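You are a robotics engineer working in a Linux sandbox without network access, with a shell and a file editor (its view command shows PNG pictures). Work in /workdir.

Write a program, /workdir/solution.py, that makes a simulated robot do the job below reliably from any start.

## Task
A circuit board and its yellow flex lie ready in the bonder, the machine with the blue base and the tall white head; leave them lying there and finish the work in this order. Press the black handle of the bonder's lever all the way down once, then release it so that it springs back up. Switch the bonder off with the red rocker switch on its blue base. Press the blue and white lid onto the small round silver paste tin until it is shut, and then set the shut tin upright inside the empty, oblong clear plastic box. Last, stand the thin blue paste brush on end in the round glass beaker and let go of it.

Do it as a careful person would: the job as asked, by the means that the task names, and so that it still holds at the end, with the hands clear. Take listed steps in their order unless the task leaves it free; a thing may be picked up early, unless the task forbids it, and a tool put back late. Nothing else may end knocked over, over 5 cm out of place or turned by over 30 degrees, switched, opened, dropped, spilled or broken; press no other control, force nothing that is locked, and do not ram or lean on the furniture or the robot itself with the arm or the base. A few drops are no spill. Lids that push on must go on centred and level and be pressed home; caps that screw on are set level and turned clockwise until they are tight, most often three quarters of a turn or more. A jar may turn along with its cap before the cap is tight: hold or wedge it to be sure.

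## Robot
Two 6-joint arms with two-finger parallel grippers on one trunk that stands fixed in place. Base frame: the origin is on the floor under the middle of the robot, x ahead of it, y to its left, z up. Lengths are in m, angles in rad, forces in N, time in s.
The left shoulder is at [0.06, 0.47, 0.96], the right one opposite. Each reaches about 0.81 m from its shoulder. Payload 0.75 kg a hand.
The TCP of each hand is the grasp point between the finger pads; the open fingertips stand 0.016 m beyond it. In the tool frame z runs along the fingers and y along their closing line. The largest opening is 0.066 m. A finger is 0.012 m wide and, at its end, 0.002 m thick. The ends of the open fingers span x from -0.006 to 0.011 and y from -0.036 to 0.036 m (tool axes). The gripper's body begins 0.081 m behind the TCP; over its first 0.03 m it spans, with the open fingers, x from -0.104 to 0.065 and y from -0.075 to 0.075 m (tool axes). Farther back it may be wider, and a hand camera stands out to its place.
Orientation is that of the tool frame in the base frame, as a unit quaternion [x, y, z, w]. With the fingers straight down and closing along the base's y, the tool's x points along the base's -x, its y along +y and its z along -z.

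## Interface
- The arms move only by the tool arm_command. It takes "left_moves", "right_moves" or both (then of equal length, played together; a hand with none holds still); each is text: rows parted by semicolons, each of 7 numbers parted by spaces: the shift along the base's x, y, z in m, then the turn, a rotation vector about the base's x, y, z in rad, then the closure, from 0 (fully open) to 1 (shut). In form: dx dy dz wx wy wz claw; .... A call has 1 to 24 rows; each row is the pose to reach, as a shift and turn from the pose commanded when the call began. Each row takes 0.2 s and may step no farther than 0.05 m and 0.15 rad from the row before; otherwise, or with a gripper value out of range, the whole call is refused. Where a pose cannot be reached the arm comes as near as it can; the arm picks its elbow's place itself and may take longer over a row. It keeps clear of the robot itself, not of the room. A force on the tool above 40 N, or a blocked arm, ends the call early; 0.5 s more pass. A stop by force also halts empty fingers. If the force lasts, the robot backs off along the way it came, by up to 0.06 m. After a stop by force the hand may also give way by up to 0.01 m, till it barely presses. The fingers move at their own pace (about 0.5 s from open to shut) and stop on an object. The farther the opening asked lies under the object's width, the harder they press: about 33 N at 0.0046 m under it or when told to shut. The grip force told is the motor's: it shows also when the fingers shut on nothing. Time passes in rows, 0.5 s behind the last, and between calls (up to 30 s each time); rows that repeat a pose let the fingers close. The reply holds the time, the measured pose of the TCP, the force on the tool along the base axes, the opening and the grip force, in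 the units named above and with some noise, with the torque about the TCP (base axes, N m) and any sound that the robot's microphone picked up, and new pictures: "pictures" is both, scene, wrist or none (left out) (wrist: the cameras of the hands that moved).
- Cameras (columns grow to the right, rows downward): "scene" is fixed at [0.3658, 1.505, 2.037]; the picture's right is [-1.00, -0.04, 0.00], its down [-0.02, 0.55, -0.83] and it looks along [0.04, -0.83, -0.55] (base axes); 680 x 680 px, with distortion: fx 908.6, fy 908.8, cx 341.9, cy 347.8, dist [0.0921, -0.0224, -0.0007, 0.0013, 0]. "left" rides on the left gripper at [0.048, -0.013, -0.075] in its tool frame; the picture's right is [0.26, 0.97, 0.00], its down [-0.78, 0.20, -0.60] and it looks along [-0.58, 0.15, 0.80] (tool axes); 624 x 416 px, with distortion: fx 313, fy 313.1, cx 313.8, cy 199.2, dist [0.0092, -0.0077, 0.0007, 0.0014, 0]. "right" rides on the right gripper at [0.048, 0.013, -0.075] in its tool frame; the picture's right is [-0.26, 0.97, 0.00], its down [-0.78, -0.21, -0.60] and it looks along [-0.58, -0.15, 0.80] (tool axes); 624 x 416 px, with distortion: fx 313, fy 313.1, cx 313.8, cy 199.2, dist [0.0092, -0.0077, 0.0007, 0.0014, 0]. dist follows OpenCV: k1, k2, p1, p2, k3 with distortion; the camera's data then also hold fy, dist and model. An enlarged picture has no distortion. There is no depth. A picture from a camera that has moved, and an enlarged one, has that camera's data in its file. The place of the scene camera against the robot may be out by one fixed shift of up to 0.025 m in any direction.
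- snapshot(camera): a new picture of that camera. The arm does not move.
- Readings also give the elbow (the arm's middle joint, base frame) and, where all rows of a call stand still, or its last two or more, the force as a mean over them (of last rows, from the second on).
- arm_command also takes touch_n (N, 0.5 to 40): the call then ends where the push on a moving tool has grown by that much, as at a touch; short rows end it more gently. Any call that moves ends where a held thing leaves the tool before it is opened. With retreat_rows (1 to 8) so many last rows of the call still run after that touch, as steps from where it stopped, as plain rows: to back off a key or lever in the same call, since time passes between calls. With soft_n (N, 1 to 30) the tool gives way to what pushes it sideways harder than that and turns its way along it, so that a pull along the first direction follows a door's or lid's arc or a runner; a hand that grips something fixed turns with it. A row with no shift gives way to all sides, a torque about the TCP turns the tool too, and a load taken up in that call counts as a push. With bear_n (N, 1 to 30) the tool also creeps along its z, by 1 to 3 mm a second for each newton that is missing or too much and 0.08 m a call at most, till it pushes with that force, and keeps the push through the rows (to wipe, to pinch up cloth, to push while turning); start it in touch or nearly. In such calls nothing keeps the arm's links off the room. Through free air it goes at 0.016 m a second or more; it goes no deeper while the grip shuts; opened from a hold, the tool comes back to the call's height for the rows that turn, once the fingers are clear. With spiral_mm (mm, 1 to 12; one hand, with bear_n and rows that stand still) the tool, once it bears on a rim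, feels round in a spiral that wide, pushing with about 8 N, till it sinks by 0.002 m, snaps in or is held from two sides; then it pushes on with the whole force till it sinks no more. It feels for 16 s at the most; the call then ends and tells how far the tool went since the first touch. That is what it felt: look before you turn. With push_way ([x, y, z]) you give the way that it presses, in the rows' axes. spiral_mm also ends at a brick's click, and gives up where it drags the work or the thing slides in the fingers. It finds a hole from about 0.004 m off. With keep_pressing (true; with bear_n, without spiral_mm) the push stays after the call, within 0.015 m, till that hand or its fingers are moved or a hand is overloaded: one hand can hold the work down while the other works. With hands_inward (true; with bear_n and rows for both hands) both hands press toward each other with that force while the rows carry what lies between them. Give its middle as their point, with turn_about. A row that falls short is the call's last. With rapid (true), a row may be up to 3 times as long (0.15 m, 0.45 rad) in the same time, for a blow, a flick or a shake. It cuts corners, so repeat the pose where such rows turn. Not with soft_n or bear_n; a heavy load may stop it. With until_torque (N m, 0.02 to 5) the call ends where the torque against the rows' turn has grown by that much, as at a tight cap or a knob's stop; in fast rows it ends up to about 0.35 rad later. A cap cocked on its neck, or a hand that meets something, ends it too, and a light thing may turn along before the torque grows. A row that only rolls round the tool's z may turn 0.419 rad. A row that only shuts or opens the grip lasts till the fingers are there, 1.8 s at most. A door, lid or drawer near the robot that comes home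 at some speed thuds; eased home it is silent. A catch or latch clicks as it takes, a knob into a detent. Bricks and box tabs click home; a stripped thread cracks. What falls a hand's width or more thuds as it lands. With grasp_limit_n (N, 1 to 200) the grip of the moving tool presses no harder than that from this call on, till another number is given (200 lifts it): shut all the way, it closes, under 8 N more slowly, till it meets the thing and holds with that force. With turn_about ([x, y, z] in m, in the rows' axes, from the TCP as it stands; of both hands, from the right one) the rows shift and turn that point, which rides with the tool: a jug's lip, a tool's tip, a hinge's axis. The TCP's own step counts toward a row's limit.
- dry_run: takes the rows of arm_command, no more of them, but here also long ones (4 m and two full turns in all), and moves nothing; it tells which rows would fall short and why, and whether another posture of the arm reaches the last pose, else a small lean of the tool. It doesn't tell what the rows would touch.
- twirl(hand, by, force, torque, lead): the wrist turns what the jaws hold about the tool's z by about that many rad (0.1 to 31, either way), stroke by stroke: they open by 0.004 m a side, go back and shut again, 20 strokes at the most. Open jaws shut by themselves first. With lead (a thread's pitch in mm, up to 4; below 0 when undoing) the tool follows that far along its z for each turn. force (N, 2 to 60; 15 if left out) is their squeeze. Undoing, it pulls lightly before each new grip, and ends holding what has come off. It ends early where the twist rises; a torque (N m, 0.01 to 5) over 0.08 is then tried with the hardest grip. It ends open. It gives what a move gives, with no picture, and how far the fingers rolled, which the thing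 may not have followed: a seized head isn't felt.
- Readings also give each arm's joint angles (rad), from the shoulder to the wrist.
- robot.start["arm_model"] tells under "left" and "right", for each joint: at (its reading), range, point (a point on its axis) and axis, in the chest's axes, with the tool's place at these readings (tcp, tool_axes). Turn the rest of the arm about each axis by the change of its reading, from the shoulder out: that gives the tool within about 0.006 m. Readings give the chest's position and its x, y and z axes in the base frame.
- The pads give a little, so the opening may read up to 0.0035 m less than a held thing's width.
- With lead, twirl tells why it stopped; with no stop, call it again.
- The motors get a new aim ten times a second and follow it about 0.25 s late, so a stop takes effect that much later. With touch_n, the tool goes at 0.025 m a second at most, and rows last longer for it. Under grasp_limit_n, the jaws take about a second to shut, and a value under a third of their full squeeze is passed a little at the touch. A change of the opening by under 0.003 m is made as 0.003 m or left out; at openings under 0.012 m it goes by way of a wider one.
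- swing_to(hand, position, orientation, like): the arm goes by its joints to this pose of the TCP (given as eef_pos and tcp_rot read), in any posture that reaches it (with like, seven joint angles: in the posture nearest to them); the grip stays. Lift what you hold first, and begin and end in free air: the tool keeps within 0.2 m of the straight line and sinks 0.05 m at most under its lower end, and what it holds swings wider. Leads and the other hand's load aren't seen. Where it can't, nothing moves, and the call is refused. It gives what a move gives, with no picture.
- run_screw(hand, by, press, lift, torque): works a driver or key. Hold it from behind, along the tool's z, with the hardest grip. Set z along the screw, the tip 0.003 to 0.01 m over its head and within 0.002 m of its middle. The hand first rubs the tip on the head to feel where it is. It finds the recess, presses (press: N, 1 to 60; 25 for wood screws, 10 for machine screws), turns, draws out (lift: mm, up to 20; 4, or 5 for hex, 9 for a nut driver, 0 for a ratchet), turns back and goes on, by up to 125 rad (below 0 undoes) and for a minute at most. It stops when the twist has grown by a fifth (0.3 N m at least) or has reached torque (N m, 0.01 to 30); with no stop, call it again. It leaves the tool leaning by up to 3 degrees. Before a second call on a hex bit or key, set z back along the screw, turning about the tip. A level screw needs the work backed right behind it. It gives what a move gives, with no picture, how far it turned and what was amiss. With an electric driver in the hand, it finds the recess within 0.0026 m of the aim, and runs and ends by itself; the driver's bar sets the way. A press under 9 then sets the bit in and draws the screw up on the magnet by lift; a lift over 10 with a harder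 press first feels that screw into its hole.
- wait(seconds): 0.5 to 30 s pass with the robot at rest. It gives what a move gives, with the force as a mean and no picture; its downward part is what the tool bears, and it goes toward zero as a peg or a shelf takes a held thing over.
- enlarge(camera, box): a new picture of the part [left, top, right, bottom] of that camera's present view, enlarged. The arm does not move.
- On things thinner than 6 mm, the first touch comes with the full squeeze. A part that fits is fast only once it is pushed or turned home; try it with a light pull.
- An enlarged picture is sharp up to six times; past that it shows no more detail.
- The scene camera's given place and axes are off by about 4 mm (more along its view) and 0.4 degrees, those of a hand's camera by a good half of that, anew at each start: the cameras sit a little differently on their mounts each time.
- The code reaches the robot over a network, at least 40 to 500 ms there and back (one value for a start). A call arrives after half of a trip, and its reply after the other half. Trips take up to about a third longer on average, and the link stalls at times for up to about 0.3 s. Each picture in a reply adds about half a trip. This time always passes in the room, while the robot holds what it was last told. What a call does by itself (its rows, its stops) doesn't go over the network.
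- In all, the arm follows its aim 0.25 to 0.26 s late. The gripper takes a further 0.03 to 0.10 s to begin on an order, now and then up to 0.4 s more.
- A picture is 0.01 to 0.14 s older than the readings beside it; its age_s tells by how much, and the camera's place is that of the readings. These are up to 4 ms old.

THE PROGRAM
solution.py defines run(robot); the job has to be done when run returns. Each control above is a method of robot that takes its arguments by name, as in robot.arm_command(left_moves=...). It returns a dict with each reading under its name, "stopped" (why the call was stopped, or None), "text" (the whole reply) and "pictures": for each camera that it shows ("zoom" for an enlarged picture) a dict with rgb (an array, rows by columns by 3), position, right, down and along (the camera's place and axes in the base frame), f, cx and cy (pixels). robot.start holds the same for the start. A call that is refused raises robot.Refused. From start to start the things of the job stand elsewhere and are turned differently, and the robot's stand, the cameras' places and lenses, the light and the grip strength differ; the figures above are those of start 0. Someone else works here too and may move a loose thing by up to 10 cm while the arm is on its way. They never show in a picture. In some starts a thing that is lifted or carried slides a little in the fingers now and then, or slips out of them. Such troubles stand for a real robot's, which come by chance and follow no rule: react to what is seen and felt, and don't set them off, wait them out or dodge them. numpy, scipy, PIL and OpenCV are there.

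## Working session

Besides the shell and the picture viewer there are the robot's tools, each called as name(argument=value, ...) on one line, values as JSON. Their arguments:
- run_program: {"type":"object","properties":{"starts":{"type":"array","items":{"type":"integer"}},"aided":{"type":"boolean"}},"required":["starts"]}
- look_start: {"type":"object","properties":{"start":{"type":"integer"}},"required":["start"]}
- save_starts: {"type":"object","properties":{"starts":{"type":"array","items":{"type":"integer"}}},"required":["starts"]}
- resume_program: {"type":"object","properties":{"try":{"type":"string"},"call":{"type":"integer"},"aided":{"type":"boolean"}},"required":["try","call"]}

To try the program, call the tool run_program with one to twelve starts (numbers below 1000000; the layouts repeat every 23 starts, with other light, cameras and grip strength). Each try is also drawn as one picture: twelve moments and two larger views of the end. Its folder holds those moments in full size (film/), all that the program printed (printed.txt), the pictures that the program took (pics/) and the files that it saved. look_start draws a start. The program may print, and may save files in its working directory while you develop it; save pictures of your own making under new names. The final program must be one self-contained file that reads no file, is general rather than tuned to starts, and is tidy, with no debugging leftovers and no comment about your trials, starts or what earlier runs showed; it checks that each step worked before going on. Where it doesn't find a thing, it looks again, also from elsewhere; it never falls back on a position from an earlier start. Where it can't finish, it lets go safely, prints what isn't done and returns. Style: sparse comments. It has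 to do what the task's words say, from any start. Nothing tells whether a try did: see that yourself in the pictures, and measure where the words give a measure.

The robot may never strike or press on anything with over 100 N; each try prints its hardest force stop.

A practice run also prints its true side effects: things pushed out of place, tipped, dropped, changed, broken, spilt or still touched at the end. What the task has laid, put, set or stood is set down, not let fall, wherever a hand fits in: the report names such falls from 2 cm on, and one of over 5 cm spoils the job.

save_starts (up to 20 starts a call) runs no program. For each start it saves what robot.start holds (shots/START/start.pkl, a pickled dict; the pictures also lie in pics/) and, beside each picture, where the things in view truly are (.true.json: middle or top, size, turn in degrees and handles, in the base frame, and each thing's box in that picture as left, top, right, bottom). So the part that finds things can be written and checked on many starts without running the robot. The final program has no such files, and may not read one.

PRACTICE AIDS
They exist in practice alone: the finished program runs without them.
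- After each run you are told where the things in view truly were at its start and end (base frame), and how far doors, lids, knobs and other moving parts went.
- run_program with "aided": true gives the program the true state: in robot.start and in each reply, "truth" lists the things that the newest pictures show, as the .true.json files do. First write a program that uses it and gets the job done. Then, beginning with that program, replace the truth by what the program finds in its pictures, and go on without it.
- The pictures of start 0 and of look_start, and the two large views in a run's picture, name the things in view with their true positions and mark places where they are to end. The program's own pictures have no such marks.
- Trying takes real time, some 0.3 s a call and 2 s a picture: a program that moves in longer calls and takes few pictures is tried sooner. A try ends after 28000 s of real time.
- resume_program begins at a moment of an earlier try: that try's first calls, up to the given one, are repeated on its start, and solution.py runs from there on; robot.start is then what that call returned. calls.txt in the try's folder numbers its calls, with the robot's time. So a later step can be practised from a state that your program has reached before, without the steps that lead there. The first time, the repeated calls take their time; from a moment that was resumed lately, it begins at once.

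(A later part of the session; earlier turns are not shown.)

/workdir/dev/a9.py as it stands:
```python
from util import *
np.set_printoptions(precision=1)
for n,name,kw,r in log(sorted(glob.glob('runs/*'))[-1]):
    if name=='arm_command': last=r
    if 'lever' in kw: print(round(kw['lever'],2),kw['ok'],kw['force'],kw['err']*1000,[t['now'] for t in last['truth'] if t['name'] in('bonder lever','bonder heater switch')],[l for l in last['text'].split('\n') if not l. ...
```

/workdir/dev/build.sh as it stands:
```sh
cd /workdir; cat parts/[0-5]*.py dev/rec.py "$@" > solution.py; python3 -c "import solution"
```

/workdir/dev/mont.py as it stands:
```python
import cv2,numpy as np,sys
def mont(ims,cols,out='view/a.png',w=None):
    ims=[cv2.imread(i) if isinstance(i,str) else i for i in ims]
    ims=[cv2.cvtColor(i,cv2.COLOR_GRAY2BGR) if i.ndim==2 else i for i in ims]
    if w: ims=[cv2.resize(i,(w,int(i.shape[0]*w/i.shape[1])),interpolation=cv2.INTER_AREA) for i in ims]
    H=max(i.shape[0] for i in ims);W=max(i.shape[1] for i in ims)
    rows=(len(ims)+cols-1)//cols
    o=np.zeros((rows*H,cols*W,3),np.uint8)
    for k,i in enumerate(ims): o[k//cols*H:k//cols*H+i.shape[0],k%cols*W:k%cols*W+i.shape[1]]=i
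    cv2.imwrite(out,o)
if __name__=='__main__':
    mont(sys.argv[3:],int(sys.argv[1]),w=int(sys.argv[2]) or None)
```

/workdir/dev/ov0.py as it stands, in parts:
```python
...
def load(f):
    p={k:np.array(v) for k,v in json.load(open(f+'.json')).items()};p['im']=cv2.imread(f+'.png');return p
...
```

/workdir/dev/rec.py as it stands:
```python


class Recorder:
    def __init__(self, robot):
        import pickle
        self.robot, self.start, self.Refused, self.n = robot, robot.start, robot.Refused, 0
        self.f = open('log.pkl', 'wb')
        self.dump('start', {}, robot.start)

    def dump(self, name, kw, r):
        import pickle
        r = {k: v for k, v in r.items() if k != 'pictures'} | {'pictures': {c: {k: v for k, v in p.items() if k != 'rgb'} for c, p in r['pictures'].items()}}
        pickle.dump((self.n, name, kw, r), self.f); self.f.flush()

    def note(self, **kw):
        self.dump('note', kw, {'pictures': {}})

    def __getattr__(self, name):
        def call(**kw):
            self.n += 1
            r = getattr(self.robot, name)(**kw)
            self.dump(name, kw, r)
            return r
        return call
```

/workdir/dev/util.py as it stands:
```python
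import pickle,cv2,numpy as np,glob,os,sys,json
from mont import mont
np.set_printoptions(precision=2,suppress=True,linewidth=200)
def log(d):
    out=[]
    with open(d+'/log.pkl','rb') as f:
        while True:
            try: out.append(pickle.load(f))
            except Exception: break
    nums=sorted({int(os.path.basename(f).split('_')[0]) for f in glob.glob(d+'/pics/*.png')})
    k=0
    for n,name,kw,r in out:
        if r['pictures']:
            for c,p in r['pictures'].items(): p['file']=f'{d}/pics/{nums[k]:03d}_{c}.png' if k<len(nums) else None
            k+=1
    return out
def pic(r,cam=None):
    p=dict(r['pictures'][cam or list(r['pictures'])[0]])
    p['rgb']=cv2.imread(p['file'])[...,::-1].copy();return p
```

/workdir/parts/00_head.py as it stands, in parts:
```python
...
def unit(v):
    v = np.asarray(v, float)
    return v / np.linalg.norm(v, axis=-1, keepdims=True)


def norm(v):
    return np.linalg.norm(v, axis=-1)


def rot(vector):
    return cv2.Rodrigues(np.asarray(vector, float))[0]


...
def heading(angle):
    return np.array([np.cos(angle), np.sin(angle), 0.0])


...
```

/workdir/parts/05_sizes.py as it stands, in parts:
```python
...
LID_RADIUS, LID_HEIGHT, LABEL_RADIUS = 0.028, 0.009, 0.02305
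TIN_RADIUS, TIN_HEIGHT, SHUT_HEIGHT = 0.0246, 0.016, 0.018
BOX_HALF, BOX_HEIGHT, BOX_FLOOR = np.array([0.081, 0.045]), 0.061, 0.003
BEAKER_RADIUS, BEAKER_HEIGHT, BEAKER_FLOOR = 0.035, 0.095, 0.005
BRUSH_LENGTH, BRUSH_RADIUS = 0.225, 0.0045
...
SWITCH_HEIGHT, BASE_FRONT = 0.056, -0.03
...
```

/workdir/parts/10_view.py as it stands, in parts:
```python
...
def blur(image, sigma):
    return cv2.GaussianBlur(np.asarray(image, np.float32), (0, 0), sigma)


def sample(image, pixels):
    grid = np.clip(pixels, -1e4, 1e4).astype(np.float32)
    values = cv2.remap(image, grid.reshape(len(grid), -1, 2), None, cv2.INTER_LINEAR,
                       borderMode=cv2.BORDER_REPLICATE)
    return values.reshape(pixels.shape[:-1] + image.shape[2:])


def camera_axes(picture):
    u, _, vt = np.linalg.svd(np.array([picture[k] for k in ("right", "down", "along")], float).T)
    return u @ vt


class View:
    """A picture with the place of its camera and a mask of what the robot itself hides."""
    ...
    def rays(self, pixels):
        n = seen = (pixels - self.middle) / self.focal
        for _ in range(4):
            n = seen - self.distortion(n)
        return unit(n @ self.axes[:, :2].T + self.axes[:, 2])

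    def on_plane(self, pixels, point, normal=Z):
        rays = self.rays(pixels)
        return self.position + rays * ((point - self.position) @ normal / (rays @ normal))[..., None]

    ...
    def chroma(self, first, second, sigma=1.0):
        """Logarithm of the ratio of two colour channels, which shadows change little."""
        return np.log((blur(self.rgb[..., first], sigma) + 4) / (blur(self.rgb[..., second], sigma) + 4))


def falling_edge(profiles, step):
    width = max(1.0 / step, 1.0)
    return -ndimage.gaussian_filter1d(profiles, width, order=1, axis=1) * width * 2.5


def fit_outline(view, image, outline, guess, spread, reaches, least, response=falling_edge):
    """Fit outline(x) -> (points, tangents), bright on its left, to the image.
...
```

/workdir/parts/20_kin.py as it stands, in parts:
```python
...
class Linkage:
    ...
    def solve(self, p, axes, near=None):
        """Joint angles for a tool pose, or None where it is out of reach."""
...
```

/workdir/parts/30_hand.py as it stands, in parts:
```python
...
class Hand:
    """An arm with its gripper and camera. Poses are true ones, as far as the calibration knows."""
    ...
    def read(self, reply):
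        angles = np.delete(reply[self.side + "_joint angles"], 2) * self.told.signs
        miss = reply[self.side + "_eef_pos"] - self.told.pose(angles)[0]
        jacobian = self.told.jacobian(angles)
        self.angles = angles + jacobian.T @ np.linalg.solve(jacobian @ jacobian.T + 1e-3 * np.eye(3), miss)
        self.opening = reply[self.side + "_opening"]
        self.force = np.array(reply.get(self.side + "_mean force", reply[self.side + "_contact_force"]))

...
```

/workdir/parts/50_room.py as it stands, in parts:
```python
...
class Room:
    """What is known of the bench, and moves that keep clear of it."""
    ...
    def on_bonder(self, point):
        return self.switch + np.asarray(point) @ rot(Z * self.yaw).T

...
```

```bash
cd /workdir; python3 dev/a9.py
```

```text
0.0 True [  8.5 -12.2  16.4] [  2.   -3.7 -14.6] [3.6, 9.0] []
0.1 True [  8.8 -12.3  14.3] [  3.3  -5.2 -19.8] [11.0, 9.0] []
0.2 True [  7.8 -11.7  10.7] [  4.9  -5.9 -24.3] [18.0, 9.0] []
0.3 True [ 14.2 -15.9   9.1] [  6.2  -6.3 -29.7] [25.2, 9.0] []
0.4 True [ 16.  -15.8   5.8] [  7.4  -4.8 -30.2] [31.1, 9.0] []
0.5 True [ 15.  -14.1   5.7] [  7.6  -3.  -28. ] [36.2, 9.0] []
0.6 True [ 16.1 -14.4   5. ] [  6.5  -1.4 -26.1] [41.4, 9.0] []
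0.7 True [ 12.4 -10.4   4.5] [  6.   -0.7 -20.1] [45.3, 9.0] []
0.8 True [ 7.9 -6.6  6.6] [  3.4   0.5 -12.2] [48.8, 9.0] []
0.9 True [ 3.  -2.4  9.2] [-0.1  1.  -2. ] [51.2, 9.0] []
1.0 True [ 1.3 -1.4  9.7] [-0.2  0.8 -1.1] [56.7, 9.0] []
1.1 True [ 3.8 -1.1 11.7] [-0.9  0.5  0.4] [60.8, 9.0] ['heard: thud']
1.2 True [ 7.2 -3.6 18.9] [ 0.   0.8 -3. ] [62.0, 9.0] []
1.1 True [-3.9  2.2  7.3] [ 0.3  1.  -3.3] [62.0, 9.0] []
0.9 True [ 3.8  1.3 -2.4] [  5.1   1.5 -24.8] [58.8, 9.0] []
0.7 True [-0.1  0.8 -4.4] [  4.8  -2.3 -29.4] [48.4, 9.0] []
0.5 True [-0.1  0.9 -5.4] [  4.3  -4.2 -31.7] [37.3, 9.0] []
0.3 True [-13.1  12.4  -6.5] [  0.5  -2.  -15.3] [20.7, 9.0] []
0.1 True [-15.7  14.1  -9.7] [  2.2  -2.5 -17.3] [10.1, 9.0] []
-0.1 True [-21.7  17.2 -15. ] [ 3.6 -4.4 -1.7] [-0.0, 9.0] []
3 True [10.4 -0.3  3.9] [-3.1 -0.  -3. ] [-0.0, -9.0] ['heard: click']
6 True [0.2 0.4 4.7] [-3.6 -0.1 -3.4] [-0.0, -9.0] []
9 True [-4.7  0.6  6.9] [-3.7 -0.1 -4.2] [-0.0, -9.0] []
12 True [-4.3  0.6 12.1] [-3.6 -0.1 -4.3] [-0.0, -9.0] []
```

```bash
cd /workdir; cat > dev/a10.py <<'E'
from util import *
L=log(sys.argv[1]);ims=[]
for i,(n,name,kw,r) in enumerate(L):
    if 'view' in kw: ims.append(pic(L[i-1][3])['rgb'][...,::-1])
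    if name=='snapshot' and kw['camera']=='scene': ims.append(pic(L[i-1][3])['rgb'][...,::-1])
mont([ims[i] for i in (0,1,2,3,6,7,8,9,11,13,15,16)],3,w=520)
E
python3 dev/a10.py runs/007_start1
```

```text
(no output)
```

View /workdir/view/a.png

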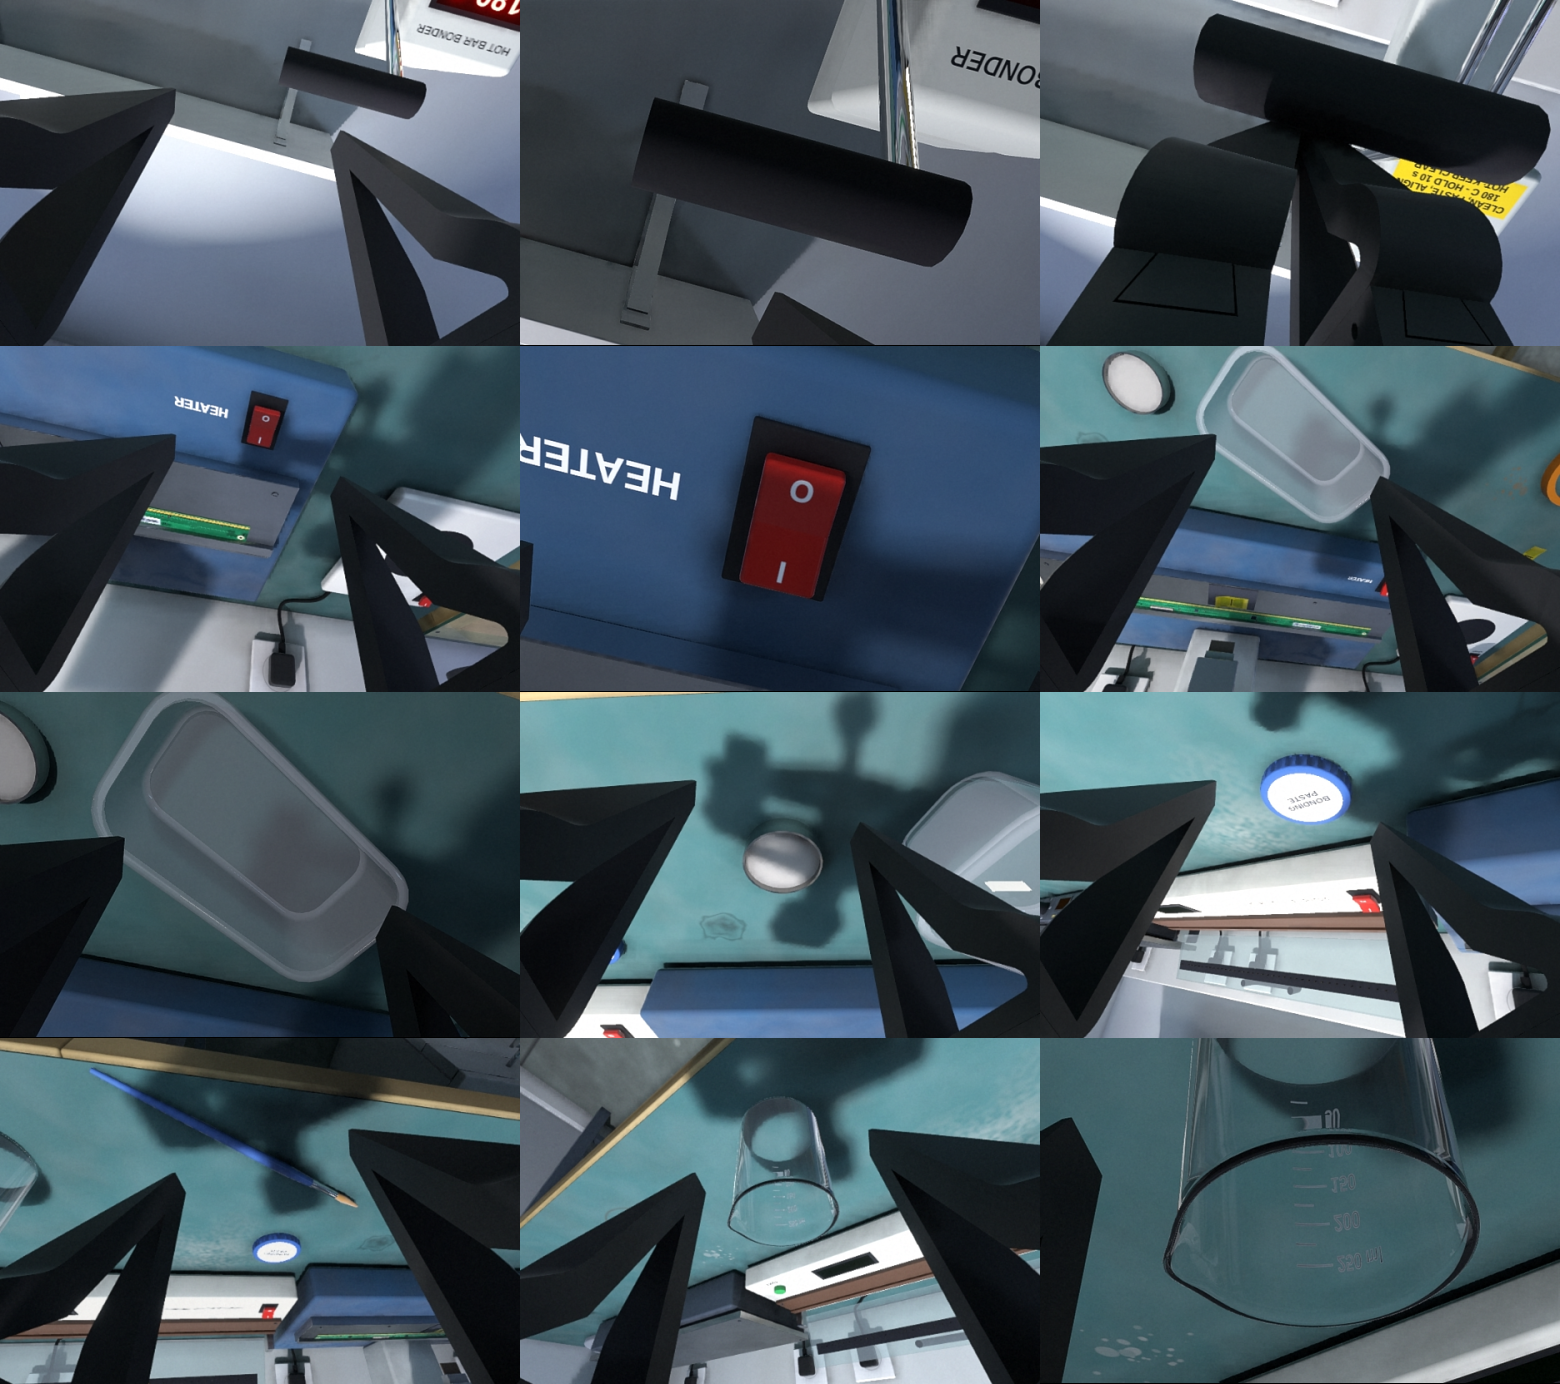

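```bash
cd /workdir
cat > parts/40_find.py <<'E'


# ---------------------------------------------------------------- finding things

CELL, BORDER = 0.002, 50
FIELD = np.array([[-0.29, -1.02], [0.03, 0.2]])
RIM_HEIGHT = {"lid": LID_HEIGHT, "tin": TIN_HEIGHT, "box": BOX_HEIGHT - 0.001,
              "beaker": BEAKER_HEIGHT - 0.001, "brush": BRUSH_RADIUS}


def circle(radius, count=72):
    angles = np.arange(count) * 2 * np.pi / count
    outward = np.c_[np.cos(angles), np.sin(angles), np.zeros(count)]
    return radius * outward, np.cross(Z, outward)


def box_rim(count=96):
    corner = 0.019
    ring = circle(corner, 400)[0] @ rot(Z * 0.001)
    ring += np.sign(ring) * np.r_[BOX_HALF - 0.0025 - corner, 0]
    ring = np.vstack([ring, ring[:1]])
    run = np.r_[0, np.cumsum(norm(np.diff(ring, axis=0)))]
    points = np.array([np.interp(np.arange(count) * run[-1] / count, run, column) for column in ring.T]).T
    return points, unit(np.roll(points, -1, axis=0) - np.roll(points, 1, axis=0))


# The brush's x runs from its middle toward the bristles; the handle is blue up to the ferrule.
OUTLINES = {"lid": circle(LABEL_RADIUS), "tin": circle(TIN_RADIUS), "beaker": circle(BEAKER_RADIUS - 0.001),
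            "box": box_rim(), "brush": (np.outer(np.linspace(-0.11, 0.11, 45), X), np.tile(X, (45, 1)))}


def outline_of(name, place, yaw=0.0):
    return place + RIM_HEIGHT[name] * Z + OUTLINES[name][0] @ rot(Z * yaw).T


def feature(view, name):
    """An image in which the thing's face, rim or handle is bright."""
    if name in ("lid", "brush"):
        return view.chroma(2, 1, 0.7) * (1 if name == "brush" else -1)
    if name == "tin":
        return view.chroma(0, 1)
    return np.log(blur(view.rgb[..., 0], 0.7) + 8) if name == "box" else -np.log(blur(view.rgb[..., 1], 0.6) + 8)


def votes(plan, seen, points, tangents, gap, contrast, ridge):
    """For each turn in points and each cell, how much of the outline shows there as a ridge or a step."""
    def shifted(image, offset):
        return cv2.warpAffine(image, np.c_[np.eye(2), -offset[1::-1] / CELL], image.shape[::-1])

    responses = []
    for outward in circle(gap, 24)[0][:12 if ridge else 24]:
        inner, outer = shifted(plan, -outward), shifted(plan, outward)
        rise = plan - np.maximum(inner, outer) if ridge else inner - outer
        response = np.clip(rise / contrast - 0.2, 0, 1) * shifted(seen, outward) * shifted(seen, -outward)
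        responses.append((cv2.dilate(response, np.ones((3, 3))) * 3 + response) / 4 if ridge else response)
    rows, columns = np.array(plan.shape) - 2 * BORDER
    totals = np.zeros((len(points), rows, columns), np.float32)
    for total, spots, ways in zip(totals, points, tangents):
        bins = np.round(np.arctan2(-ways[:, 0], ways[:, 1]) * 12 / np.pi).astype(int) % len(responses)
        for (i, j), k in zip(np.round(spots[:, :2] / CELL).astype(int) + BORDER, bins):
            total += responses[k][i:i + rows, j:j + columns]
    return totals / len(points[0])


def candidates(view, name, room, height=None):
    """The likeliest (score, place, yaw) of a loose thing on the free strip of the bench."""
    height = room.height if height is None else height
    xs, ys = (low + (np.arange(2 * (round((high - low) / CELL) + 2 * BORDER)) / 2 - BORDER - 0.25) * CELL
              for low, high in FIELD.T)
    grid = room.on_bonder(np.stack(np.meshgrid(xs, ys, [0], indexing="ij"), axis=-1)[:, :, 0])
    grid[..., 2] = height + RIM_HEIGHT[name]
    pixels = view.pixels(grid)

    def from_above(image):
        return cv2.resize(sample(image, pixels), None, fx=0.5, fy=0.5, interpolation=cv2.INTER_AREA)

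    def tally(kind):
        points, tangents = (part[::2] for part in OUTLINES[kind])
        points = points * 0.72 if kind == "brush" else points
        gap, contrast = {"lid": (0.0025, 0.3), "tin": (0.004, 0.2), "box": (0.0055, 0.06),
                         "beaker": (0.0035, 0.12), "brush": (0.011, 0.25)}[kind]
        turns = [rot(Z * yaw).T for yaw in yaws]
        return votes(from_above(feature(view, kind)), from_above(view.free), [points @ t for t in turns],
                     [tangents @ t for t in turns], gap, contrast, ridge=kind not in ("lid", "tin"))

    yaws = np.arange(48) * np.pi / 48 if name in ("box", "brush") else np.zeros(1)
    scores = tally(name)
    best = scores.max(axis=0)
    if name == "tin":
        best -= np.maximum(cv2.dilate(tally("lid")[0], np.ones((7, 7))) - 0.25, 0) * 2
    found = []
    for _ in range(3):
        i, j = np.unravel_index(blur(best, 0.8).argmax(), best.shape)
        place = room.on_bonder(np.r_[FIELD[0] + CELL * np.array([i, j]), 0])
        found.append((best[i, j], np.r_[place[:2], height], room.yaw + yaws[scores[:, i, j].argmax()]))
        cv2.circle(best, (int(j), int(i)), 20 if name in ("box", "brush") else 10, -1, -1)
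    return [entry for entry in found if entry[0] > 0.25]


def ridge_response(width):
    def response(profiles, step):
        smooth = ndimage.gaussian_filter1d(profiles, max(0.3 * width, 0.7) / step, axis=1)
        k = int(np.clip(1.2 * width / step, 2, 28))
        padded = np.pad(smooth, ((0, 0), (k, k)), mode="edge")
        return smooth - np.maximum(padded[:, :-2 * k], padded[:, 2 * k:])
    return response


def fit_rim(view, name, place, yaw=0.0, up=Z, lean=1e-4, slack=0.006):
    """Fit a thing's rim or label near a guess. Gives place, yaw, up and the shares confirmed and in view."""
    points, tangents = OUTLINES[name]
    frame = rot(np.cross(Z, up) * np.arccos(min(up[2], 1)) / max(norm(up[:2]), 1e-9)) @ rot(Z * yaw)
    centre = place + RIM_HEIGHT[name] * up

    def outline(x):
        turn = (rot(x[3:]) @ frame).T
        return centre + x[:3] + points @ turn, tangents @ turn

    scale = view.scale(centre)
    image, least, response, width = feature(view, name), 0.05, falling_edge, 0.0
    if name == "lid":
        red = blur(view.rgb[..., 0], 0.7)
        image, least = red / max(np.percentile(sample(red, view.pixels(centre + 0.7 * points @ frame.T)), 70), 20), 0.12
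        image = np.dstack([image, view.chroma(2, 1, 0.7)])

        def response(profiles, step):
            return np.minimum(falling_edge(profiles[..., 0], step), 4 * falling_edge(-profiles[..., 1], step))
    elif name != "tin":
        width = (0.004 if name == "box" else 0.0018) * scale
        least, response = 0.02 if name == "box" else 0.06, ridge_response(width)
    reaches = [max(slack * scale * part, floor) + 1.2 * width for part, floor in ((1, 5), (0.45, 4), (0.12, 3))]
    spread = np.array([0.01, 0.01, 0.01, lean, lean, 0.1 if name == "box" else 1e-4])
    x, confirmed, visible = fit_outline(view, image, outline, np.zeros(6), spread, reaches, least, response)
    up = rot(x[3:]) @ up
    return centre + x[:3] - RIM_HEIGHT[name] * up, yaw + x[5], up, confirmed, visible


def switch_spots(view):
    """Pixels of red patches that are set in blue, the clearest first."""
    red, blue = view.chroma(0, 1), view.chroma(2, 0) - 2 * np.maximum(0.22 - view.chroma(2, 1), 0)
    mask = ((red > 0.5) & (view.chroma(1, 2) < 0.35) & (view.rgb[..., 0] > 45)).astype(np.uint8)
    _, _, stats, centres = cv2.connectedComponentsWithStats(cv2.morphologyEx(mask, cv2.MORPH_CLOSE, np.ones((5, 5))))
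    spots = []
    for area, centre in zip(stats[1:, 4], centres[1:]):
        around = centre + circle(1.25 * np.sqrt(area) + 2, 24)[0][:, :2]
        share = np.mean((sample(blue, around) > 0.5) & (sample(view.free, around) > 0.5))
        if area >= 20 and share > 0.5:
            spots.append((share, centre, sample(view.free, around).min() > 0.5))
    return [spot[1:] for spot in sorted(spots, key=lambda spot: -spot[0])]


def bonder_yaw(views, switch):
    """The turn at which the blue front of the base lies against the green bench."""
    yaws, along = np.radians(np.arange(-90, 90, 0.5)), np.linspace(-0.41, 0.03, 45)
    strips = np.array([np.c_[np.full(45, BASE_FRONT + x), along, np.full(45, z)]
                       for x, z in ((0.008, -0.006), (0.03, -0.006), (0.052, -0.006), (-0.012, -0.056))])
    scores = np.zeros(len(yaws))
    for view in views:
        blue = np.clip((np.minimum(view.chroma(2, 1), view.chroma(1, 0)) - 0.15) / 0.15, 0, 1) * view.free
        points = switch + np.array([strips @ rot(Z * yaw).T for yaw in yaws])
        scores += sample(blue, view.pixels(points)).sum(axis=2) @ [1, 1, 1, -1]
    return yaws[ndimage.gaussian_filter1d(scores, 2).argmax()]


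def nearest_point(origins, rays):
    """The point that best meets all the rays, stray ones aside."""
    across = np.eye(3) - rays[:, :, None] * rays[:, None]
    weights = np.ones(len(rays))
    for _ in range(8):
        weighted = across * weights[:, None, None]
        point = np.linalg.solve(weighted.sum(axis=0), np.einsum("nij,nj->i", weighted, origins))
        weights = 1 / (1 + (norm(np.einsum("nij,nj->ni", across, point - origins)) / 0.002) ** 2)
    return point
E
cat > dev/t_scene.py <<'E'
import glob,time
exec(''.join(open(f).read() for f in sorted(glob.glob('parts/[0-5]*.py'))))
from util import *
N={'tin':'bonding paste tin','box':'lidded parts box','brush':'paste brush','beaker':'lab beaker'}
for s in sorted(int(x) for x in os.listdir('shots'))[int(sys.argv[1]):int(sys.argv[2])]:
    T={t['name']:t for t in json.load(open(f'shots/{s}/pics/000_scene.true.json'))['things']}
    d=pickle.load(open(f'shots/{s}/start.pkl','rb'));p=d['pictures']['scene'];v=View(p,p['position'],camera_axes(p))
    sw=np.array(T['bonder heater switch']['centre']);sp=switch_spots(v);room=Room([]);room.switch=sw
    p=d['pictures']['left'];vl=View(p,p['position'],camera_axes(p));sl=switch_spots(vl)
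    out=f'{s} L{len(sl)} S{len(sp)}'
    if sp:
        e=v.on_plane(sp[0][0],sw);out+=' %2.0f y%4.1f'%(norm(e-sw)*1000,np.degrees(bonder_yaw([v],e)));v.position+=sw-e
    t0=time.time()
    for n in ['lid','tin','box','brush','beaker']:
        true=np.array(T[N[n]]['centre'][:2]) if n in N else sw[:2]+[-.065,-.48]
        if n=='brush': true=true-heading(np.radians(T[N[n]]['yaw']))[:2]*.028
        c=candidates(v,n,room)
        out+=f' | {n[:3]} '+' '.join(('%.2f'%a)[1:]+('*' if norm(b[:2]-true)<.025 else '') if a<1 else '1*' for a,b,_ in c[:2])+('' if c and norm(c[0][1][:2]-true)<.025 else ' !!')
    print(out)
print(time.time()-t0)
E
python3 dev/t_scene.py 0 40
```

```text
0 L1 S1 24 y-0.5 | lid .50* .40 | tin .97* .44 | box .79* .47 | bru .33 .30 !! | bea .42 .34 !!
1 L1 S1 15 y-0.5 | lid .68* | tin 1* .43 | box .91* .47 | bru .95* .73 | bea .74* .39
2 L1 S1 19 y 0.0 | lid .57* .33 | tin 1* .49 | box .93* .54 | bru .90* .69 | bea .93* .49
3 L1 S1  7 y-2.5 | lid .54* .34 | tin .79* .49 | box .94* .70 | bru .96* .71 | bea .83* .64
4 L1 S1 15 y-0.5 | lid .79* | tin 1* .42 | box .73* .47 | bru .97* .74 | bea .81* .58
5 L1 S1 18 y 0.5 | lid .72* .43 | tin .99* .66 | box .53* .46 | bru .97* .73 | bea .94* .44
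6 L1 S1 20 y-1.0 | lid .51* | tin .99* .39 | box .89* .57 | bru .96* .74 | bea .55* .31
7 L1 S1  9 y-1.5 | lid .87* .50 | tin 1* .48 | box .74* .47 | bru .98* .77 | bea .90* .47
8 L1 S1 25 y-2.5 | lid .59* .49 | tin 1* .46 | box .76* .57 | bru .95* .73 | bea .64* .51
9 L1 S1 17 y 0.0 | lid .47* .34 | tin 1* .63 | box .96* .56 | bru .96* .73 | bea .90* .42
10 L1 S1  0 y-0.5 | lid .81* .46 | tin .00* .77 | box .65 .53 !! | bru .91* .72 | bea .91* .43
11 L1 S1 15 y 0.0 | lid .80* | tin 1* .45 | box .97* .52 | bru .98* .75 | bea .88* .40
12 L1 S1 12 y-1.0 | lid .49* .35 | tin 1* .43 | box .88* .58 | bru .60 .48* !! | bea .70* .63
13 L1 S1 17 y 0.0 | lid .81* .38 | tin 1* .39 | box .82* .63 | bru .96* .75 | bea .87* .48
14 L1 S1 18 y-2.0 | lid .34 .35 !! | tin 1* .43 | box .97* .62 | bru .88* .68 | bea .70* .56
15 L1 S1 24 y-0.5 | lid .75* .50 | tin 1* .61 | box .68* .50 | bru .94* .73 | bea .94* .43
16 L1 S1  6 y 0.0 | lid .62* | tin .00* .51 | box .92* .56 | bru .86* .69 | bea .55* .39
17 L1 S1 37 y-1.0 | lid .79* .49 | tin 1* .59 | box .80* .48 | bru .00* .77 | bea .81* .39
18 L1 S1 19 y 0.0 | lid .51* | tin .99* .50 | box .83* .51 | bru .84* .66 | bea .72* .38
19 L1 S1 24 y-2.0 | lid .35 .29* !! | tin .99* .46 | box .86* .64 | bru .96* .74 | bea .63* .34
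20 L1 S1 35 y-2.0 | lid .63* .40 | tin 1* .49 | box .90* .47 | bru .96* .73 | bea .87* .48
21 L1 S1 17 y 0.0 | lid .71* .26 | tin 1* .66 | box .77* .60 | bru .96* .74 | bea .94* .47
22 L1 S1 17 y-0.5 | lid .76* .30 | tin .00* .64 | box .71* .54 | bru .98* .76 | bea .96* .45
23 L1 S1 16 y-1.0 | lid .80* | tin 1* .44 | box .77* .47 | bru .99* .76 | bea .87* .45
24 L0 S1 28 y 0.0 | lid .72* .33 | tin .99* .62 | box .78* .50 | bru .97* .73 | bea .91* .39
25 L1 S1 19 y-0.5 | lid .83* | tin 1* .44 | box .91* .52 | bru .98* .76 | bea .88* .48
26 L1 S1 13 y-0.5 | lid .59* | tin 1* .44 | box .81* .47 | bru .97* .72 | bea .72* .49
27 L1 S1  7 y-1.5 | lid .77* .52 | tin 1* .54 | box .86* .50 | bru .98* .77 | bea .87* .33
28 L1 S1 30 y-0.5 | lid .87* .50 | tin 1* .63 | box .80* .49 | bru .98* .73 | bea .91* .42
29 L1 S1 14 y-0.5 | lid .72* .52 | tin 1* .57 | box .95* .58 | bru .99* .74 | bea .90* .52
30 L1 S1 18 y 0.0 | lid .63* | tin 1* .58 | box .93* .48 | bru .94* .74 | bea .82* .40
31 L1 S1 19 y-0.5 | lid .81* .33 | tin 1* .64 | box .85* .59 | bru .94* .72 | bea .88* .50
32 L1 S1 14 y-1.5 | lid .78* .49 | tin 1* .61 | box .70* .45 | bru .98* .77 | bea .88* .39
33 L1 S1  9 y-0.5 | lid .76* .29 | tin 1* .58 | box .82* .60 | bru .99* .76 | bea .93* .38
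34 L1 S1 17 y-0.5 | lid .84* .51 | tin 1* .66 | box .87* .49 | bru .98* .73 | bea .97* .48
35 L1 S1 15 y-0.5 | lid .86* .47 | tin .99* .66 | box .63* .46 | bru .90* .66 | bea .92* .41
36 L1 S1 19 y-1.5 | lid .84* .50 | tin 1* .58 | box .79* .48 | bru .99* .75 | bea .67* .39
37 L1 S1 16 y-1.0 | lid .64* .27 | tin 1* .46 | box .71* .46 | bru .96* .75 | bea .66* .37
38 L1 S1 20 y-0.5 | lid .75* | tin 1* .53 | box .82* .48 | bru .00* .77 | bea .87* .47
39 L1 S1 12 y 0.5 | lid .50* | tin 1* .60 | box .93* .58 | bru .92* .72 | bea .75* .41
0.9037237167358398
```

```bash
cd /workdir && ls && ls parts dev runs && wc -l parts/*
```

```text
dev
parts
pics
runs
shots
solution.py
start0
view
dev:
H.py
a1.py
a10.py
a2.py
a3.py
a4.py
a5.py
a6.py
a7.py
a8.py
a9.py
build.sh
exp1.py
exp2.py
exp3.py
exp4.py
layout.py
lids.py
mont.py
ov0.py
pnp0.py
rec.py
t_scene.py
tour.py
util.py

parts:
00_head.py
05_sizes.py
10_view.py
20_kin.py
30_hand.py
40_find.py
50_room.py

runs:
003_start5
004_start6
005_start4
006_start6
007_start1
   46 parts/00_head.py
   14 parts/05_sizes.py
  114 parts/10_view.py
   88 parts/20_kin.py
  234 parts/30_hand.py
  173 parts/40_find.py
  147 parts/50_room.py
  816 total
```

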